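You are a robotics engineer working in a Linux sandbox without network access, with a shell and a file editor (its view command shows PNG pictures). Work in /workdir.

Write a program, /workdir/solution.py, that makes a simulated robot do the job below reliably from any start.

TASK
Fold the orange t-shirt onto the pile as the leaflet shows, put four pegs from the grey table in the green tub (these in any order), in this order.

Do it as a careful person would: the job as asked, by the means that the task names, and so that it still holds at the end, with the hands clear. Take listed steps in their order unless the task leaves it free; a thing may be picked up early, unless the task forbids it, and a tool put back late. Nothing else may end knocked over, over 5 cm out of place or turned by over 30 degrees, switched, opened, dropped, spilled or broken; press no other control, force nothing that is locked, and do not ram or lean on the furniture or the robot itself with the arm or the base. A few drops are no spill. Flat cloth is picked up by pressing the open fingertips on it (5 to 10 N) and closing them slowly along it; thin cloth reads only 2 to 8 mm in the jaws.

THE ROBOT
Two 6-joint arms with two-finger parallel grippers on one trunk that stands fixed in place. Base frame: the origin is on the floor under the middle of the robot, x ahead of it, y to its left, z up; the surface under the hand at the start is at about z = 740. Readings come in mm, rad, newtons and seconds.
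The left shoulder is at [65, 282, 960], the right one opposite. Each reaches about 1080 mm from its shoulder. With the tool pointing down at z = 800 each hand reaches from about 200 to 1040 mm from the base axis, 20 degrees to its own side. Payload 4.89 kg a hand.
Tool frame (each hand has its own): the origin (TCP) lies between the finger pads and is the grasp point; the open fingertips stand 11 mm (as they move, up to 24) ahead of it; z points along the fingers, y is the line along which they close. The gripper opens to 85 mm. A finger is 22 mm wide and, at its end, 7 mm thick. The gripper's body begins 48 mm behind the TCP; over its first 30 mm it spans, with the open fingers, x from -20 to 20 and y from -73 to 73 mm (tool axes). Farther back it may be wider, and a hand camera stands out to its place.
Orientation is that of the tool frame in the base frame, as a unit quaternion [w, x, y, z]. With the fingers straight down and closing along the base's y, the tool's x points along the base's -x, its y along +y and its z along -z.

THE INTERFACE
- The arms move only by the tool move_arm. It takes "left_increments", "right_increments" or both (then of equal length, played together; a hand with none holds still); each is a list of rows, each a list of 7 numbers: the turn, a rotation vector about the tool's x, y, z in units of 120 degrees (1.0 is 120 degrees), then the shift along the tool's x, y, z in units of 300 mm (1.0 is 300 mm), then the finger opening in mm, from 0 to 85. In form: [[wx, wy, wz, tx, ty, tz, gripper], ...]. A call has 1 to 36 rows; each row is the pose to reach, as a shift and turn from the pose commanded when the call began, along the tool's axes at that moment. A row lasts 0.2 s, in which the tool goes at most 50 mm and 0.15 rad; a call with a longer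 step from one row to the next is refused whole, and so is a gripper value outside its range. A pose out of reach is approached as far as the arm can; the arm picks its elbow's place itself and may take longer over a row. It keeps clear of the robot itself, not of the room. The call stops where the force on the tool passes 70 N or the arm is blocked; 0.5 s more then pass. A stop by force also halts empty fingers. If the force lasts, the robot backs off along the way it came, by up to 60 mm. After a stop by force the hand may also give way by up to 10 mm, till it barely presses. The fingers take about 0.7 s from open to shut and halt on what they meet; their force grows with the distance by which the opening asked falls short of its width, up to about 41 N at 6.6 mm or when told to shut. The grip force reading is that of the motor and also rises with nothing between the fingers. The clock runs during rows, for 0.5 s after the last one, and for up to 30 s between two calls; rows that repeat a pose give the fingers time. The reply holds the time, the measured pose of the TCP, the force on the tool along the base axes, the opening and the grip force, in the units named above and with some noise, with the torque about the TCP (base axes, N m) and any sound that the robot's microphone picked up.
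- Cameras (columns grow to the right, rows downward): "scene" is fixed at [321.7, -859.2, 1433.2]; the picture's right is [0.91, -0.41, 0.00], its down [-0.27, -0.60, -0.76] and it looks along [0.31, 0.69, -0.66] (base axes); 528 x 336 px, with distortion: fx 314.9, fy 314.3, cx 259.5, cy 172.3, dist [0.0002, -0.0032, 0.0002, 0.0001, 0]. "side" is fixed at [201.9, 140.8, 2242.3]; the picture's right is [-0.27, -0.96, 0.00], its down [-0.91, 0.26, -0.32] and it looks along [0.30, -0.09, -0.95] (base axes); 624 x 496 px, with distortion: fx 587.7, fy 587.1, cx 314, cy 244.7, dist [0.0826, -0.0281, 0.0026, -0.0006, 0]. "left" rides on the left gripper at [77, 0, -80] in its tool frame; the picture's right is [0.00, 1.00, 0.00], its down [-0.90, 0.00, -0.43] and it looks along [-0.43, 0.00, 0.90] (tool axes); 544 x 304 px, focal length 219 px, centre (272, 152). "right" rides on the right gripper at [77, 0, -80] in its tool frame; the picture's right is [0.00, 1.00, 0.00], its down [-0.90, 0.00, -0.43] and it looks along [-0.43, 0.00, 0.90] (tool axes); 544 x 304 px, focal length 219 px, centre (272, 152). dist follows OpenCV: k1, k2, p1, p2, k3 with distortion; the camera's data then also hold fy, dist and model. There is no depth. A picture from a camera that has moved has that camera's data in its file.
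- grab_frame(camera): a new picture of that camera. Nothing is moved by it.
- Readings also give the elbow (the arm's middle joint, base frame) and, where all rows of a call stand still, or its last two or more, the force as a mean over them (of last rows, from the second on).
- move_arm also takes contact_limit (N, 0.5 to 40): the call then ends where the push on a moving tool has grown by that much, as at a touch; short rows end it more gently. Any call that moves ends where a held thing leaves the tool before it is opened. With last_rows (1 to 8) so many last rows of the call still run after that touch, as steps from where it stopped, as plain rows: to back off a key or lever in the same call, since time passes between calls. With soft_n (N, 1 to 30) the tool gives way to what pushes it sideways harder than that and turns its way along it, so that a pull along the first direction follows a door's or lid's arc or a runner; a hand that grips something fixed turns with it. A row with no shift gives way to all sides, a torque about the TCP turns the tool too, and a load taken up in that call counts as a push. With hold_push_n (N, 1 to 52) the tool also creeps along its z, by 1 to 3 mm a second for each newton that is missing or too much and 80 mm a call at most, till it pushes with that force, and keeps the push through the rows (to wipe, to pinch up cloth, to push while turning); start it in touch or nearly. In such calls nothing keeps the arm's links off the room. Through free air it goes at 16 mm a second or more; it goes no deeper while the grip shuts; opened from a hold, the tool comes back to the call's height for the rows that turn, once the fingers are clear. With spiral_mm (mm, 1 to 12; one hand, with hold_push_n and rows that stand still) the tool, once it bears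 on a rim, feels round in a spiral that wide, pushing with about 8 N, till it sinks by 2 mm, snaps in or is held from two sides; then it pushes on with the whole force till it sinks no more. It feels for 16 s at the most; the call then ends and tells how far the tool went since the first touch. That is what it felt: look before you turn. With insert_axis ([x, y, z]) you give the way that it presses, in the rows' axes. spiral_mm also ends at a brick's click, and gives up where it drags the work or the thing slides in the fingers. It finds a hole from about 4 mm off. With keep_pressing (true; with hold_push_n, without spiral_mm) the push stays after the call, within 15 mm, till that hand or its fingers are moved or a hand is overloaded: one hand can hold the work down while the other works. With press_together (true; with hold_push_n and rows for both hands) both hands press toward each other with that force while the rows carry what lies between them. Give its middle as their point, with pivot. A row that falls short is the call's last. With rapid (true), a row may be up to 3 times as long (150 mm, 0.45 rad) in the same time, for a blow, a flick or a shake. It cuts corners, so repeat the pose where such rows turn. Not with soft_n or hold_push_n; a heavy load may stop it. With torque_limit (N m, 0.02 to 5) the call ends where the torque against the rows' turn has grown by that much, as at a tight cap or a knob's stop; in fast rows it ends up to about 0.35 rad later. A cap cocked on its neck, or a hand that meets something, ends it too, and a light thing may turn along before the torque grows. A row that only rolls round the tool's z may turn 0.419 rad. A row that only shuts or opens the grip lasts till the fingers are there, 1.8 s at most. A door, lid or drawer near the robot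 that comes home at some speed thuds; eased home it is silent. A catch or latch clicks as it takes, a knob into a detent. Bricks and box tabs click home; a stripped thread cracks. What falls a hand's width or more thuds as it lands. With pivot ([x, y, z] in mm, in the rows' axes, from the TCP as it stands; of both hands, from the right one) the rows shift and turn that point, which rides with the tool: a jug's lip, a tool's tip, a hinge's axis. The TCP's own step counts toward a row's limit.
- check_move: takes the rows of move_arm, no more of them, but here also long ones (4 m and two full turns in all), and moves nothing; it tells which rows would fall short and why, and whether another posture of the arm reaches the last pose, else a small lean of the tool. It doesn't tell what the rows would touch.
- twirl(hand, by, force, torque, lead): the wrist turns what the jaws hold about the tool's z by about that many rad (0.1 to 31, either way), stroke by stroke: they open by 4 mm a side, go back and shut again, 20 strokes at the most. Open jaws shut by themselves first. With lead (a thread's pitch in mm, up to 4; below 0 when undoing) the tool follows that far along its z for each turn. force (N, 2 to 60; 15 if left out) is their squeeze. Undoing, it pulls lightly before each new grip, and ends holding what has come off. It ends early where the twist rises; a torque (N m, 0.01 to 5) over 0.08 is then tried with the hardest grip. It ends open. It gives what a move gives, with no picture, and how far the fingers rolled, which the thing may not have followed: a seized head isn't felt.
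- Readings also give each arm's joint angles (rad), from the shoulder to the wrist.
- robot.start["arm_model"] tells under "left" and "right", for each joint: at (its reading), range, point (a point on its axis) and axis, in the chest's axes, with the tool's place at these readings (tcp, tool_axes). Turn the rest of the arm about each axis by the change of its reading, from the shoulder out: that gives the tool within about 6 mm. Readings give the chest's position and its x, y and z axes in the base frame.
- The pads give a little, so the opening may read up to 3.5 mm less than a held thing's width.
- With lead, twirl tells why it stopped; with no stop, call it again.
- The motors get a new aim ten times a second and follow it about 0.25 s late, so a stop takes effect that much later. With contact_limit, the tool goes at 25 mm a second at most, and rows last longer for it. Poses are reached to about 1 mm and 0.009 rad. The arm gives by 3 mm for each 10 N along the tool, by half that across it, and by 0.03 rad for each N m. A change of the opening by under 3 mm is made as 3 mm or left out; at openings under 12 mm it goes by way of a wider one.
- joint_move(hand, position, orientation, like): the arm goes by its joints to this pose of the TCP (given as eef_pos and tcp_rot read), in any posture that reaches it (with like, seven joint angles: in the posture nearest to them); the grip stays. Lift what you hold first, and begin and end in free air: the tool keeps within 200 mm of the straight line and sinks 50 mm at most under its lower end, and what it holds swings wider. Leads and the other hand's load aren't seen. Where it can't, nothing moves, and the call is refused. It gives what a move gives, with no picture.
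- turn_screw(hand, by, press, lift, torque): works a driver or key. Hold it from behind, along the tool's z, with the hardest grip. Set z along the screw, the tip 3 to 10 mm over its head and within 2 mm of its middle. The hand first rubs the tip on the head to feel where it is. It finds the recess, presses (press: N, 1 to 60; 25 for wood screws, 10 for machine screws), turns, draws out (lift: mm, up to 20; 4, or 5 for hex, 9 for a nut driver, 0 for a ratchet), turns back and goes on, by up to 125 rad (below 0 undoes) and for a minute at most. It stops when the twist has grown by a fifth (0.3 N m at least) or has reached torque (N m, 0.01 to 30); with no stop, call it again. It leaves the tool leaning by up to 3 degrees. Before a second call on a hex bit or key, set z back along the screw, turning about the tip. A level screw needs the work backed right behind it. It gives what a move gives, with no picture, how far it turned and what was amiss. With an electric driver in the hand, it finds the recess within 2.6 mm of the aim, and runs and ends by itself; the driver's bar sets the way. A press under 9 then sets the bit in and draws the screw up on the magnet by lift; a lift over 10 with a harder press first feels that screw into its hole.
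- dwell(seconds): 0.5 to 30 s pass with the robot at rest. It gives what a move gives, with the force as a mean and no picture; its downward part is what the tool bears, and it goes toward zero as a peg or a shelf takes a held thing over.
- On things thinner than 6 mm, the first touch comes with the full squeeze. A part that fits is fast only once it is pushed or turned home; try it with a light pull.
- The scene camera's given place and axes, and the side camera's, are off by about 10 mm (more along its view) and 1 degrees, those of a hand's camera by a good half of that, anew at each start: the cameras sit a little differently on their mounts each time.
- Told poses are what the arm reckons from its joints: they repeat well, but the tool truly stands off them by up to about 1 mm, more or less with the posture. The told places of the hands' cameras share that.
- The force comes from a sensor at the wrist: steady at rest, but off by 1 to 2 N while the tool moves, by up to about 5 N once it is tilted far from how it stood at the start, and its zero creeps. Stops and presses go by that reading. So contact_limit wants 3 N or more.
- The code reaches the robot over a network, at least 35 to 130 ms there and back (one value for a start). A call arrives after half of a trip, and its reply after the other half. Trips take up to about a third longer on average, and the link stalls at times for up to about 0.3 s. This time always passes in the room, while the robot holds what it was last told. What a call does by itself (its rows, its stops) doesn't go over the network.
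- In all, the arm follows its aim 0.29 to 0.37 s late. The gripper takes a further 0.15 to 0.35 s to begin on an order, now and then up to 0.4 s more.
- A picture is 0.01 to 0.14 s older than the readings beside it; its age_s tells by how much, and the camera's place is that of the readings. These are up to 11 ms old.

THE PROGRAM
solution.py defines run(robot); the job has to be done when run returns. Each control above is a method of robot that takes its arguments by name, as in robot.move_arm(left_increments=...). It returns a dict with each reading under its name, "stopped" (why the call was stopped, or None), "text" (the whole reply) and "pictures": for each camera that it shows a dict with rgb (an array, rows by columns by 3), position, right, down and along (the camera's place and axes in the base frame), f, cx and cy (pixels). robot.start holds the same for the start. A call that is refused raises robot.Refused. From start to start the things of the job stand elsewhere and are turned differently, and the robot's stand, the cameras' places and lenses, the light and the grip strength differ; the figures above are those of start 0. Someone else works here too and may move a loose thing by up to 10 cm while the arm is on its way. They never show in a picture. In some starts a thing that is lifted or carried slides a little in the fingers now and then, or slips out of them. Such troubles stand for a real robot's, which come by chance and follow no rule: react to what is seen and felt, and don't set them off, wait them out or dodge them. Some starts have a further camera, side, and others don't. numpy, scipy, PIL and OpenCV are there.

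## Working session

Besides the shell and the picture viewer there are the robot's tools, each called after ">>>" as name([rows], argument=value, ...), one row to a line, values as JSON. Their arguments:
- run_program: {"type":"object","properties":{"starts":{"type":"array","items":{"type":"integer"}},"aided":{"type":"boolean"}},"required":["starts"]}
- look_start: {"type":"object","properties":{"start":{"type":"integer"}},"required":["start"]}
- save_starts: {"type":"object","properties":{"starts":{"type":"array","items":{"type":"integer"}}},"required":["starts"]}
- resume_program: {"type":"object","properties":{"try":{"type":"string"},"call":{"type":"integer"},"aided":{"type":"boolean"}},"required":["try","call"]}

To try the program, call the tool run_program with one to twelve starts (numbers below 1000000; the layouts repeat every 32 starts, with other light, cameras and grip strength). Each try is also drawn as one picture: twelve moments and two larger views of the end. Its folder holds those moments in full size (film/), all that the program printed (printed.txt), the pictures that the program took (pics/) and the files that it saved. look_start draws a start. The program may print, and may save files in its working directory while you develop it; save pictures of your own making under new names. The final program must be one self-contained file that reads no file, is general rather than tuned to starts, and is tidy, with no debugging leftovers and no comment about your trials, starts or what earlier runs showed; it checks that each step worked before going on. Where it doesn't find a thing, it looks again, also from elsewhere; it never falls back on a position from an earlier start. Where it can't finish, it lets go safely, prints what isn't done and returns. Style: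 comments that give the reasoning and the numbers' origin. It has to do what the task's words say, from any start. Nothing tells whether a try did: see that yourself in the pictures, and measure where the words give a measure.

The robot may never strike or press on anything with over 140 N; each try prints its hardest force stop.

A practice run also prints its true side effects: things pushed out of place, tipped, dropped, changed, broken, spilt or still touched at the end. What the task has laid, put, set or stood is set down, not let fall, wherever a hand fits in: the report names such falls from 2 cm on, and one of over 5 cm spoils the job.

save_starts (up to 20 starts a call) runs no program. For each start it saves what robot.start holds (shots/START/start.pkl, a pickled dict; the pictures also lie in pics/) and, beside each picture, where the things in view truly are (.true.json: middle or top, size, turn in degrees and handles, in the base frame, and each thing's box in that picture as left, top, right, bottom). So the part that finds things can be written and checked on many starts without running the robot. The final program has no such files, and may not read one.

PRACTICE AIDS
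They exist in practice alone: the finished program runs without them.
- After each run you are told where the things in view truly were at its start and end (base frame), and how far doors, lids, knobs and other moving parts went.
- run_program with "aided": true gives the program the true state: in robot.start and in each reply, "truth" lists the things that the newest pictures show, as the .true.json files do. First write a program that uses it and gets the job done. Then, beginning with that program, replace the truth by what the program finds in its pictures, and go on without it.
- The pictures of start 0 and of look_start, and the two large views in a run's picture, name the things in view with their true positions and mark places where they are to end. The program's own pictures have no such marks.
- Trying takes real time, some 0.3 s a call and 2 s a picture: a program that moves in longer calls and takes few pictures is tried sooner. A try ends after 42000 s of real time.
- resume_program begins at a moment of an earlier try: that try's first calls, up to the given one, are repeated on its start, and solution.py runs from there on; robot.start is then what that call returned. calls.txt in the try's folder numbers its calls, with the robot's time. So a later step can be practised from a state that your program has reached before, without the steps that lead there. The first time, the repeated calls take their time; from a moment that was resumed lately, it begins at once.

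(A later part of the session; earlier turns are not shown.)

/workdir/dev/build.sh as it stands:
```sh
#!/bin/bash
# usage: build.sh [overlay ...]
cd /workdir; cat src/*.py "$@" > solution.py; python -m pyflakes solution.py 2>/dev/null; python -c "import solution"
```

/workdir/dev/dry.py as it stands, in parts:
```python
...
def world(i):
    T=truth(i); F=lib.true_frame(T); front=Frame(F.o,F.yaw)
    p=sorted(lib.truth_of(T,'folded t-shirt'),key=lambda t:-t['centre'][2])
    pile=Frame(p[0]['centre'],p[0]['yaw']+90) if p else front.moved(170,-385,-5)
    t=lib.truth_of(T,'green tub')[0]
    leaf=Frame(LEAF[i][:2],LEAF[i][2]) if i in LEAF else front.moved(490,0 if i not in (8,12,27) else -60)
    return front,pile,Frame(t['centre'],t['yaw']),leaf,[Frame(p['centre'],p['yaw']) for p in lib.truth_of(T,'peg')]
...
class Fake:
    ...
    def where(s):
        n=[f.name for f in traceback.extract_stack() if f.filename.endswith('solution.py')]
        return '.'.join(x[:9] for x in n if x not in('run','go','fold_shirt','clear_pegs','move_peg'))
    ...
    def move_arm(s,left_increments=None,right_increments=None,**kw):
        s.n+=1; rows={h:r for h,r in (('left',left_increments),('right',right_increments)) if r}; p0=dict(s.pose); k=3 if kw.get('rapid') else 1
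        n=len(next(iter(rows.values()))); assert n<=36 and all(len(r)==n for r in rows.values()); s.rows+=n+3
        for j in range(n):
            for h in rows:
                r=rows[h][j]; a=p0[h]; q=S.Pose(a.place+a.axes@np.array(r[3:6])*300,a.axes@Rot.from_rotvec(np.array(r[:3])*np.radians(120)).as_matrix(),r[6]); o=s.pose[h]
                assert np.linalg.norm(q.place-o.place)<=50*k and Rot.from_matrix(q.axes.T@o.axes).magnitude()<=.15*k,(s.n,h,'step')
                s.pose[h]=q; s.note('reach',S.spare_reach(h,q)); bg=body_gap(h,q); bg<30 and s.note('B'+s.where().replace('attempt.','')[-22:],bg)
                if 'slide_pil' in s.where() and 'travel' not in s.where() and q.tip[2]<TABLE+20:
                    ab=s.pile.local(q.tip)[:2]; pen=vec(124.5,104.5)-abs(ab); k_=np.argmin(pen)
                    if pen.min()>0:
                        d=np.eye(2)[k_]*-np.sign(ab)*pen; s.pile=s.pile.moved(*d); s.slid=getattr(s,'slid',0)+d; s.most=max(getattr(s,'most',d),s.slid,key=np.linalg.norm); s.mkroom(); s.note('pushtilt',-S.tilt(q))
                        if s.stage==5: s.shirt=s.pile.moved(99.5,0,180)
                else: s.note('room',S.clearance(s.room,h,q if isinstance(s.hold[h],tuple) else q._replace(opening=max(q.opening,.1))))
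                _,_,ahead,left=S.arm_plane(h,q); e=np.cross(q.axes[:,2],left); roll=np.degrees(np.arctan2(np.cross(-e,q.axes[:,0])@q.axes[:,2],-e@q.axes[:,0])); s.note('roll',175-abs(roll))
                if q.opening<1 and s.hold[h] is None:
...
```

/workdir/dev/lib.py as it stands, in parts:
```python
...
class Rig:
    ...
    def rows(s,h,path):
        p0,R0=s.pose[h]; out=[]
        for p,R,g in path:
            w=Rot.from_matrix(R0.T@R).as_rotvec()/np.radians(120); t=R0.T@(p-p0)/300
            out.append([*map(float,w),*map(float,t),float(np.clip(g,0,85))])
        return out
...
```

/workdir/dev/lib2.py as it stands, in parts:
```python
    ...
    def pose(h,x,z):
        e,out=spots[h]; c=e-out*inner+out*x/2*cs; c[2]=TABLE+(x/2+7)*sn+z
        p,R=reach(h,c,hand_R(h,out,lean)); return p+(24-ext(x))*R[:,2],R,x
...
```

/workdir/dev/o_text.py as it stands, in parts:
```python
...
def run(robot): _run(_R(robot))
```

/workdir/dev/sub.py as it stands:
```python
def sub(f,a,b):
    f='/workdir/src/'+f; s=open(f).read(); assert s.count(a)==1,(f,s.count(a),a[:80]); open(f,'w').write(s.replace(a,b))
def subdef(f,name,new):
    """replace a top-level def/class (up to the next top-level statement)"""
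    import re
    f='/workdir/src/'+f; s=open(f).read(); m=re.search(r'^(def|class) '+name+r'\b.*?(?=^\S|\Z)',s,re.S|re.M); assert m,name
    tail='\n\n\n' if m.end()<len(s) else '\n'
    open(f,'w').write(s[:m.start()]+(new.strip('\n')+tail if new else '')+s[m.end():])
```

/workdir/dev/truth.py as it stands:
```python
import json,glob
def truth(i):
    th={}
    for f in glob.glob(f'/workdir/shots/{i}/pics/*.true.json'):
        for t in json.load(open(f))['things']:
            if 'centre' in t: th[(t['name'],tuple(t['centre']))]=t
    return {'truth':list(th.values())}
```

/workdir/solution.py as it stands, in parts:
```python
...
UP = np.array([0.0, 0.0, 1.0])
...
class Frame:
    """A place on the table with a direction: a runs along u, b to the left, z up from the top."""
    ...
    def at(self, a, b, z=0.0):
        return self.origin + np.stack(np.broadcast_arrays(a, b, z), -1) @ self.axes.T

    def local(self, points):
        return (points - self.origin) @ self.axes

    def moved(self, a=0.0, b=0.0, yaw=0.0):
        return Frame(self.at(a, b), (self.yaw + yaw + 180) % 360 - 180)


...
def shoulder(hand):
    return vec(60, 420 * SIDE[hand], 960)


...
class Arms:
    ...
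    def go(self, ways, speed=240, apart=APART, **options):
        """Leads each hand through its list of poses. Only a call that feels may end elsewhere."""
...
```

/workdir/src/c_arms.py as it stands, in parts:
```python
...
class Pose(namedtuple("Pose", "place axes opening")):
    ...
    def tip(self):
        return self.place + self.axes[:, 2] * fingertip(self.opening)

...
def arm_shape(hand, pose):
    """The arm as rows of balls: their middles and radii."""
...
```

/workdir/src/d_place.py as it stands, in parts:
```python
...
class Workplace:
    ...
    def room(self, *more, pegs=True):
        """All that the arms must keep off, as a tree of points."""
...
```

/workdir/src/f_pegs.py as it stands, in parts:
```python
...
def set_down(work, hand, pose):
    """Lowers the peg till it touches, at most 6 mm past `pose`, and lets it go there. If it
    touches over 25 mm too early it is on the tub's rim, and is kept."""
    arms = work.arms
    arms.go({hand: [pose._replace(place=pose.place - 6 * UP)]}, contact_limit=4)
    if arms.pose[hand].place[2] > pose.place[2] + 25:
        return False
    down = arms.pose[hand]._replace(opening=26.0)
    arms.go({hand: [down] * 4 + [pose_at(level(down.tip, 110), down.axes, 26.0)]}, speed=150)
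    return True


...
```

>>> run_program(starts=[2027,300017,310034,320019,330004,340022,350008,360025,370012,380029,390014,400011])

```text
start 2027: the program ran to its end; ended at 346 s after 197 calls; force stops 0; side effects: none; picture: runs/037_start2027/film.png
truly, at the start (base frame, mm): orange t-shirt middle [471.0, -229.0, 742.0], its own corners (two of the hem, then the upper outer ends) [[231.0, -75.0, 742.0], [249.0, -408.0, 742.0], [600.0, -474.0, 743.0], [571.0, 30.0, 743.0]], the middle of its top edge [674.0, -217.0, 742.0], 100% lying open; peg middle [885.0, 85.0, 748.0], turned -156.0 degrees; green tub top [447.0, 183.0, 743.0], turned 159.0 degrees; peg middle [314.0, 230.0, 748.0], turned 101.0 degrees; peg middle [761.0, -797.0, 748.0], turned -109.0 degrees; peg middle [642.0, -804.0, 748.0], turned 70.0 degrees; folded t-shirt middle [376.0, -688.0, 771.0], turned -102.0 degrees; folded t-shirt middle [372.0, -700.0, 750.0], turned -104.0 degrees; green tub middle [447.0, 183.0, 767.0], turned 159.0 degrees; leaflet middle [831.0, -287.0, 873.0], turned -81.0 degrees
truly, at the end (base frame, mm): orange t-shirt middle [365.0, -676.0, 795.0], its own corners (two of the hem, then the upper outer ends) [[457.0, -632.0, 783.0], [454.0, -741.0, 785.0], [417.0, -673.0, 803.0], [400.0, -704.0, 806.0]], the middle of its top edge [482.0, -693.0, 783.0], 29% lying open; peg middle [442.0, 168.0, 752.0], turned 159.0 degrees; green tub top [447.0, 185.0, 743.0], turned 159.0 degrees; peg middle [452.0, 203.0, 752.0], turned 159.0 degrees; peg middle [429.0, 197.0, 768.0], turned -150.0 degrees; peg middle [469.0, 180.0, 768.0], turned 25.0 degrees; leaflet middle [831.0, -287.0, 873.0], turned -81.0 degrees
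The shirt's edges (near, far, right, left) are off the pile's by [ 2. -5.  6.  6.] mm.
The shirt is on the pile and the pegs are in the tub.

start 300017: the program ran to its end; ended at 311 s after 184 calls; force stops 0; side effects: none; picture: runs/037_start300017/film.png
truly, at the start (base frame, mm): orange t-shirt middle [621.0, -30.0, 742.0], its own corners (two of the hem, then the upper outer ends) [[381.0, 124.0, 742.0], [399.0, -208.0, 742.0], [749.0, -276.0, 743.0], [723.0, 228.0, 743.0]], the middle of its top edge [824.0, -19.0, 742.0], 100% lying open; peg middle [896.0, 503.0, 748.0], turned -82.0 degrees; green tub top [575.0, 357.0, 743.0], turned 171.0 degrees; peg middle [928.0, -461.0, 748.0], turned 31.0 degrees; peg middle [668.0, -590.0, 748.0], turned -43.0 degrees; peg middle [706.0, 455.0, 748.0], turned 101.0 degrees; green tub middle [575.0, 357.0, 767.0], turned 171.0 degrees; folded t-shirt middle [548.0, -411.0, 771.0], turned -86.0 degrees; folded t-shirt middle [549.0, -418.0, 750.0], turned -89.0 degrees; leaflet middle [988.0, 67.0, 873.0], turned -94.0 degrees
truly, at the end (base frame, mm): orange t-shirt middle [537.0, -410.0, 792.0], its own corners (two of the hem, then the upper outer ends) [[622.0, -347.0, 786.0], [632.0, -470.0, 784.0], [582.0, -362.0, 790.0], [585.0, -455.0, 800.0]], the middle of its top edge [660.0, -398.0, 783.0], 31% lying open; peg middle [573.0, 340.0, 752.0], turned 171.0 degrees; green tub top [576.0, 358.0, 743.0], turned 171.0 degrees; peg middle [578.0, 375.0, 752.0], turned -9.0 degrees; peg middle [554.0, 364.0, 768.0], turned 41.0 degrees; peg middle [596.0, 356.0, 768.0], turned 37.0 degrees; leaflet middle [988.0, 67.0, 873.0], turned -94.0 degrees
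The shirt's edges (near, far, right, left) are off the pile's by [-1.  6.  9.  6.] mm.
The shirt is on the pile and the pegs are in the tub.

start 310034: the program ran to its end; ended at 326 s after 184 calls; force stops 0; side effects: none; picture: runs/037_start310034/film.png
truly, at the start (base frame, mm): orange t-shirt middle [671.0, 20.0, 742.0], its own corners (two of the hem, then the upper outer ends) [[431.0, 174.0, 742.0], [449.0, -158.0, 742.0], [799.0, -226.0, 743.0], [773.0, 278.0, 743.0]], the middle of its top edge [874.0, 31.0, 742.0], 100% lying open; peg middle [701.0, 590.0, 748.0], turned 31.0 degrees; green tub top [560.0, 406.0, 743.0], turned -77.0 degrees; peg middle [886.0, -582.0, 748.0], turned 19.0 degrees; peg middle [849.0, 297.0, 748.0], turned -139.0 degrees; peg middle [1110.0, -372.0, 748.0], turned 51.0 degrees; folded t-shirt middle [678.0, -406.0, 771.0], turned -74.0 degrees; green tub middle [560.0, 406.0, 767.0], turned -77.0 degrees; folded t-shirt middle [680.0, -409.0, 750.0], turned -77.0 degrees
truly, at the end (base frame, mm): orange t-shirt middle [663.0, -407.0, 794.0], its own corners (two of the hem, then the upper outer ends) [[730.0, -336.0, 785.0], [773.0, -444.0, 788.0], [698.0, -353.0, 803.0], [712.0, -448.0, 805.0]], the middle of its top edge [776.0, -362.0, 783.0], 29% lying open; peg middle [577.0, 412.0, 752.0], turned -75.0 degrees; green tub top [559.0, 405.0, 743.0], turned -77.0 degrees; peg middle [542.0, 404.0, 752.0], turned 102.0 degrees; peg middle [559.0, 383.0, 768.0], turned -26.0 degrees; peg middle [553.0, 426.0, 768.0], turned -33.0 degrees; leaflet middle [1024.0, -28.0, 873.0], turned -86.0 degrees
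The shirt's edges (near, far, right, left) are off the pile's by [4. 3. 1. 4.] mm.
The shirt is on the pile and the pegs are in the tub.

start 320019: the program ran to its end; ended at 341 s after 195 calls; force stops 0; side effects: none; picture: runs/037_start320019/film.png
truly, at the start (base frame, mm): orange t-shirt middle [603.0, 28.0, 742.0], its own corners (two of the hem, then the upper outer ends) [[365.0, 185.0, 742.0], [379.0, -148.0, 742.0], [728.0, -219.0, 743.0], [707.0, 285.0, 743.0]], the middle of its top edge [806.0, 37.0, 742.0], 100% lying open; peg middle [514.0, -556.0, 748.0], turned -49.0 degrees; green tub top [498.0, 394.0, 743.0], turned -125.0 degrees; peg middle [970.0, -511.0, 748.0], turned 8.0 degrees; peg middle [982.0, 395.0, 748.0], turned 135.0 degrees; peg middle [747.0, 420.0, 748.0], turned 161.0 degrees; folded t-shirt middle [568.0, -348.0, 771.0], turned -85.0 degrees; green tub middle [498.0, 394.0, 767.0], turned -125.0 degrees; folded t-shirt middle [570.0, -353.0, 750.0], turned -88.0 degrees; leaflet middle [988.0, -96.0, 873.0], turned -77.0 degrees
truly, at the end (base frame, mm): orange t-shirt middle [552.0, -350.0, 793.0], its own corners (two of the hem, then the upper outer ends) [[638.0, -286.0, 787.0], [640.0, -391.0, 786.0], [585.0, -294.0, 796.0], [609.0, -393.0, 796.0]], the middle of its top edge [676.0, -342.0, 783.0], 29% lying open; peg middle [514.0, 384.0, 752.0], turned -126.0 degrees; green tub top [498.0, 394.0, 743.0], turned -125.0 degrees; peg middle [487.0, 408.0, 752.0], turned -126.0 degrees; peg middle [483.0, 377.0, 768.0], turned -74.0 degrees; peg middle [509.0, 414.0, 768.0], turned -80.0 degrees; leaflet middle [988.0, -96.0, 873.0], turned -77.0 degrees
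The shirt's edges (near, far, right, left) are off the pile's by [2. 1. 9. 1.] mm.
The shirt is on the pile and the pegs are in the tub.

start 330004: the program ran to its end; ended at 322 s after 184 calls; force stops 0; side effects: none; picture: runs/037_start330004/film.png
truly, at the start (base frame, mm): orange t-shirt middle [604.0, 66.0, 742.0], its own corners (two of the hem, then the upper outer ends) [[363.0, 219.0, 742.0], [383.0, -113.0, 742.0], [733.0, -179.0, 743.0], [704.0, 325.0, 743.0]], the middle of its top edge [807.0, 78.0, 742.0], 100% lying open; peg middle [947.0, 353.0, 748.0], turned -160.0 degrees; green tub top [571.0, 537.0, 743.0], turned 123.0 degrees; peg middle [934.0, -404.0, 748.0], turned -176.0 degrees; peg middle [483.0, -502.0, 748.0], turned -63.0 degrees; peg middle [819.0, 423.0, 748.0], turned 109.0 degrees; folded t-shirt middle [531.0, -287.0, 771.0], turned -80.0 degrees; green tub middle [571.0, 537.0, 767.0], turned 123.0 degrees; folded t-shirt middle [533.0, -289.0, 750.0], turned -82.0 degrees
truly, at the end (base frame, mm): orange t-shirt middle [517.0, -285.0, 792.0], its own corners (two of the hem, then the upper outer ends) [[588.0, -211.0, 786.0], [611.0, -316.0, 785.0], [547.0, -226.0, 791.0], [570.0, -330.0, 799.0]], the middle of its top edge [640.0, -258.0, 783.0], 31% lying open; peg middle [588.0, 549.0, 752.0], turned 124.0 degrees; green tub top [572.0, 538.0, 743.0], turned 123.0 degrees; peg middle [558.0, 532.0, 752.0], turned 123.0 degrees; peg middle [583.0, 518.0, 768.0], turned 174.0 degrees; peg middle [560.0, 555.0, 768.0], turned -12.0 degrees; leaflet middle [1032.0, -32.0, 873.0], turned -86.0 degrees
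The shirt's edges (near, far, right, left) are off the pile's by [ 2.  7. -2.  6.] mm.
The shirt is on the pile and the pegs are in the tub.

start 340022: the program ran to its end; ended at 334 s after 194 calls; force stops 0; side effects: none; picture: runs/037_start340022/film.png
truly, at the start (base frame, mm): orange t-shirt middle [631.0, -15.0, 742.0], its own corners (two of the hem, then the upper outer ends) [[406.0, 160.0, 742.0], [393.0, -172.0, 742.0], [736.0, -272.0, 743.0], [756.0, 232.0, 743.0]], the middle of its top edge [834.0, -24.0, 742.0], 100% lying open; peg middle [984.0, 402.0, 748.0], turned 64.0 degrees; green tub top [570.0, 336.0, 743.0], turned 173.0 degrees; peg middle [764.0, -449.0, 748.0], turned -151.0 degrees; peg middle [572.0, -621.0, 748.0], turned -163.0 degrees; peg middle [791.0, 468.0, 748.0], turned -40.0 degrees; folded t-shirt middle [535.0, -427.0, 771.0], turned -74.0 degrees; green tub middle [570.0, 336.0, 767.0], turned 173.0 degrees; folded t-shirt middle [537.0, -429.0, 750.0], turned -77.0 degrees; leaflet middle [1009.0, -60.0, 873.0], turned -81.0 degrees
truly, at the end (base frame, mm): orange t-shirt middle [524.0, -427.0, 792.0], its own corners (two of the hem, then the upper outer ends) [[590.0, -339.0, 784.0], [627.0, -465.0, 785.0], [557.0, -375.0, 787.0], [584.0, -456.0, 796.0]], the middle of its top edge [643.0, -392.0, 783.0], 32% lying open; peg middle [568.0, 319.0, 752.0], turned -9.0 degrees; green tub top [570.0, 337.0, 743.0], turned 172.0 degrees; peg middle [576.0, 353.0, 752.0], turned 172.0 degrees; peg middle [548.0, 341.0, 768.0], turned -138.0 degrees; peg middle [591.0, 333.0, 768.0], turned -142.0 degrees; leaflet middle [1009.0, -60.0, 873.0], turned -81.0 degrees
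The shirt's edges (near, far, right, left) are off the pile's by [ 1.  6.  8. 13.] mm.
The shirt is on the pile and the pegs are in the tub.

start 350008: the program ran to its end; ended at 321 s after 184 calls; force stops 0; side effects: none; picture: runs/037_start350008/film.png
truly, at the start (base frame, mm): orange t-shirt middle [711.0, 131.0, 742.0], its own corners (two of the hem, then the upper outer ends) [[484.0, 303.0, 742.0], [476.0, -30.0, 742.0], [820.0, -124.0, 743.0], [832.0, 380.0, 743.0]], the middle of its top edge [914.0, 126.0, 742.0], 100% lying open; peg middle [953.0, -351.0, 748.0], turned 45.0 degrees; green tub top [688.0, 474.0, 743.0], turned 52.0 degrees; peg middle [897.0, 520.0, 748.0], turned -39.0 degrees; peg middle [1072.0, -309.0, 748.0], turned -143.0 degrees; peg middle [848.0, 648.0, 748.0], turned -62.0 degrees; folded t-shirt middle [646.0, -243.0, 771.0], turned -96.0 degrees; folded t-shirt middle [643.0, -257.0, 750.0], turned -99.0 degrees
truly, at the end (base frame, mm): orange t-shirt middle [632.0, -241.0, 793.0], its own corners (two of the hem, then the upper outer ends) [[728.0, -203.0, 795.0], [712.0, -303.0, 794.0], [684.0, -204.0, 794.0], [666.0, -301.0, 795.0]], the middle of its top edge [748.0, -244.0, 783.0], 29% lying open; peg middle [702.0, 462.0, 752.0], turned 51.0 degrees; green tub top [688.0, 474.0, 743.0], turned 52.0 degrees; peg middle [675.0, 484.0, 752.0], turned 52.0 degrees; peg middle [669.0, 460.0, 768.0], turned -77.0 degrees; peg middle [699.0, 490.0, 768.0], turned 97.0 degrees; leaflet middle [1127.0, 179.0, 873.0], turned -100.0 degrees
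The shirt's edges (near, far, right, left) are off the pile's by [ 2. -3.  2.  5.] mm.
The shirt is on the pile and the pegs are in the tub.

start 360025: the program ran to its end; ended at 317 s after 185 calls; force stops 0; side effects: none; picture: runs/037_start360025/film.png
truly, at the start (base frame, mm): orange t-shirt middle [519.0, 101.0, 742.0], its own corners (two of the hem, then the upper outer ends) [[287.0, 267.0, 742.0], [288.0, -66.0, 742.0], [635.0, -151.0, 743.0], [633.0, 354.0, 743.0]], the middle of its top edge [722.0, 102.0, 742.0], 100% lying open; peg middle [780.0, -234.0, 748.0], turned 121.0 degrees; green tub top [413.0, 579.0, 743.0], turned -139.0 degrees; peg middle [631.0, 466.0, 748.0], turned -34.0 degrees; peg middle [888.0, 523.0, 748.0], turned 144.0 degrees; peg middle [565.0, -552.0, 748.0], turned -5.0 degrees; folded t-shirt middle [479.0, -364.0, 771.0], turned -78.0 degrees; folded t-shirt middle [482.0, -366.0, 750.0], turned -81.0 degrees; green tub middle [413.0, 579.0, 767.0], turned -139.0 degrees; leaflet middle [888.0, 109.0, 873.0], turned -77.0 degrees
truly, at the end (base frame, mm): orange t-shirt middle [469.0, -368.0, 792.0], its own corners (two of the hem, then the upper outer ends) [[546.0, -300.0, 786.0], [571.0, -424.0, 786.0], [507.0, -317.0, 791.0], [508.0, -403.0, 799.0]], the middle of its top edge [587.0, -337.0, 783.0], 31% lying open; peg middle [424.0, 566.0, 752.0], turned 39.0 degrees; green tub top [412.0, 580.0, 743.0], turned -139.0 degrees; peg middle [401.0, 593.0, 752.0], turned -139.0 degrees; peg middle [392.0, 567.0, 768.0], turned 92.0 degrees; peg middle [426.0, 596.0, 768.0], turned -94.0 degrees; leaflet middle [891.0, 109.0, 873.0], turned -78.0 degrees
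The shirt's edges (near, far, right, left) are off the pile's by [ 1.  3. 13.  2.] mm.
The shirt is on the pile and the pegs are in the tub.

start 370012: the program ran to its end; ended at 322 s after 184 calls; force stops 0; side effects: none; picture: runs/037_start370012/film.png
truly, at the start (base frame, mm): orange t-shirt middle [621.0, 70.0, 742.0], its own corners (two of the hem, then the upper outer ends) [[381.0, 224.0, 742.0], [399.0, -108.0, 742.0], [749.0, -176.0, 743.0], [723.0, 328.0, 743.0]], the middle of its top edge [824.0, 81.0, 742.0], 100% lying open; peg middle [441.0, 591.0, 748.0], turned -167.0 degrees; green tub top [593.0, 451.0, 743.0], turned 29.0 degrees; peg middle [741.0, -225.0, 748.0], turned -17.0 degrees; peg middle [398.0, 447.0, 748.0], turned -79.0 degrees; peg middle [867.0, -196.0, 748.0], turned -59.0 degrees; green tub middle [593.0, 451.0, 767.0], turned 29.0 degrees; folded t-shirt middle [521.0, -309.0, 771.0], turned -98.0 degrees; folded t-shirt middle [518.0, -323.0, 750.0], turned -101.0 degrees
truly, at the end (base frame, mm): orange t-shirt middle [507.0, -307.0, 792.0], its own corners (two of the hem, then the upper outer ends) [[602.0, -242.0, 786.0], [586.0, -386.0, 785.0], [565.0, -272.0, 789.0], [543.0, -358.0, 795.0]], the middle of its top edge [628.0, -329.0, 783.0], 31% lying open; peg middle [602.0, 435.0, 752.0], turned 28.0 degrees; green tub top [593.0, 451.0, 743.0], turned 29.0 degrees; peg middle [586.0, 466.0, 752.0], turned -150.0 degrees; peg middle [573.0, 443.0, 768.0], turned -100.0 degrees; peg middle [613.0, 465.0, 768.0], turned -106.0 degrees; leaflet middle [997.0, 171.0, 873.0], turned -86.0 degrees
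The shirt's edges (near, far, right, left) are off the pile's by [ 4.  4. 10. 12.] mm.
The shirt is on the pile and the pegs are in the tub.

start 380029: the program ran to its end; ended at 329 s after 184 calls; force stops 0; side effects: none; picture: runs/037_start380029/film.png
truly, at the start (base frame, mm): orange t-shirt middle [571.0, -30.0, 742.0], its own corners (two of the hem, then the upper outer ends) [[331.0, 124.0, 742.0], [349.0, -208.0, 742.0], [699.0, -276.0, 743.0], [673.0, 228.0, 743.0]], the middle of its top edge [774.0, -19.0, 742.0], 100% lying open; peg middle [1005.0, -284.0, 748.0], turned -30.0 degrees; green tub top [408.0, 333.0, 743.0], turned -11.0 degrees; peg middle [794.0, 354.0, 748.0], turned -105.0 degrees; peg middle [904.0, -404.0, 748.0], turned -83.0 degrees; peg middle [670.0, 269.0, 748.0], turned -165.0 degrees; green tub middle [408.0, 333.0, 767.0], turned -11.0 degrees; folded t-shirt middle [569.0, -429.0, 771.0], turned -83.0 degrees; folded t-shirt middle [571.0, -433.0, 750.0], turned -85.0 degrees
truly, at the end (base frame, mm): orange t-shirt middle [553.0, -429.0, 793.0], its own corners (two of the hem, then the upper outer ends) [[633.0, -355.0, 786.0], [646.0, -493.0, 791.0], [592.0, -382.0, 796.0], [598.0, -463.0, 799.0]], the middle of its top edge [671.0, -408.0, 783.0], 31% lying open; peg middle [413.0, 353.0, 752.0], turned 171.0 degrees; green tub top [409.0, 334.0, 743.0], turned -10.0 degrees; peg middle [407.0, 318.0, 752.0], turned -9.0 degrees; peg middle [431.0, 325.0, 768.0], turned 42.0 degrees; peg middle [389.0, 336.0, 768.0], turned 34.0 degrees; leaflet middle [963.0, -8.0, 873.0], turned -89.0 degrees
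The shirt's edges (near, far, right, left) are off the pile's by [ 5. -1. 14.  7.] mm.
The shirt is on the pile and the pegs are in the tub.

start 390014: the program ran to its end; ended at 316 s after 185 calls; force stops 0; side effects: none; picture: runs/037_start390014/film.png
truly, at the start (base frame, mm): orange t-shirt middle [642.0, 27.0, 742.0], its own corners (two of the hem, then the upper outer ends) [[402.0, 182.0, 742.0], [419.0, -151.0, 742.0], [769.0, -219.0, 743.0], [744.0, 285.0, 743.0]], the middle of its top edge [845.0, 37.0, 742.0], 100% lying open; peg middle [684.0, 525.0, 748.0], turned -58.0 degrees; green tub top [576.0, 350.0, 743.0], turned -7.0 degrees; peg middle [546.0, -555.0, 748.0], turned 36.0 degrees; peg middle [996.0, -348.0, 748.0], turned 127.0 degrees; peg middle [922.0, 567.0, 748.0], turned -165.0 degrees; green tub middle [576.0, 350.0, 767.0], turned -7.0 degrees; folded t-shirt middle [598.0, -363.0, 771.0], turned -93.0 degrees; folded t-shirt middle [596.0, -374.0, 750.0], turned -95.0 degrees
truly, at the end (base frame, mm): orange t-shirt middle [581.0, -361.0, 792.0], its own corners (two of the hem, then the upper outer ends) [[666.0, -325.0, 786.0], [664.0, -413.0, 786.0], [621.0, -310.0, 793.0], [623.0, -415.0, 796.0]], the middle of its top edge [708.0, -370.0, 783.0], 31% lying open; peg middle [573.0, 333.0, 752.0], turned -9.0 degrees; green tub top [577.0, 352.0, 743.0], turned -7.0 degrees; peg middle [578.0, 370.0, 752.0], turned 172.0 degrees; peg middle [556.0, 358.0, 768.0], turned -136.0 degrees; peg middle [597.0, 349.0, 768.0], turned 39.0 degrees; leaflet middle [1066.0, -33.0, 873.0], turned -77.0 degrees
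The shirt's edges (near, far, right, left) are off the pile's by [5. 5. 0. 2.] mm.
The shirt is on the pile and the pegs are in the tub.

start 400011: the program ran to its end; ended at 376 s after 209 calls; force stops 1, the hardest at 70 N; side effects: none; picture: runs/037_start400011/film.png
truly, at the start (base frame, mm): orange t-shirt middle [471.0, -229.0, 742.0], its own corners (two of the hem, then the upper outer ends) [[231.0, -75.0, 742.0], [249.0, -408.0, 742.0], [600.0, -474.0, 743.0], [571.0, 30.0, 743.0]], the middle of its top edge [674.0, -217.0, 742.0], 100% lying open; peg middle [885.0, 86.0, 748.0], turned -156.0 degrees; green tub top [447.0, 184.0, 743.0], turned 159.0 degrees; peg middle [314.0, 230.0, 748.0], turned 101.0 degrees; peg middle [761.0, -797.0, 748.0], turned -109.0 degrees; peg middle [642.0, -804.0, 748.0], turned 70.0 degrees; folded t-shirt middle [376.0, -688.0, 771.0], turned -102.0 degrees; folded t-shirt middle [373.0, -700.0, 750.0], turned -104.0 degrees; green tub middle [447.0, 184.0, 767.0], turned 159.0 degrees; leaflet middle [831.0, -286.0, 873.0], turned -81.0 degrees
truly, at the end (base frame, mm): orange t-shirt middle [374.0, -677.0, 794.0], its own corners (two of the hem, then the upper outer ends) [[458.0, -649.0, 791.0], [455.0, -761.0, 785.0], [425.0, -681.0, 806.0], [432.0, -674.0, 804.0]], the middle of its top edge [491.0, -684.0, 783.0], 31% lying open; peg middle [442.0, 168.0, 752.0], turned 159.0 degrees; green tub top [447.0, 184.0, 743.0], turned 159.0 degrees; peg middle [457.0, 200.0, 752.0], turned 160.0 degrees; peg middle [428.0, 194.0, 768.0], turned -149.0 degrees; peg middle [467.0, 177.0, 768.0], turned 24.0 degrees; leaflet middle [831.0, -286.0, 873.0], turned -81.0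 degrees
The shirt's edges (near, far, right, left) are off the pile's by [-2.  2.  6. 14.] mm.
The shirt is on the pile and the pegs are in the tub.
```

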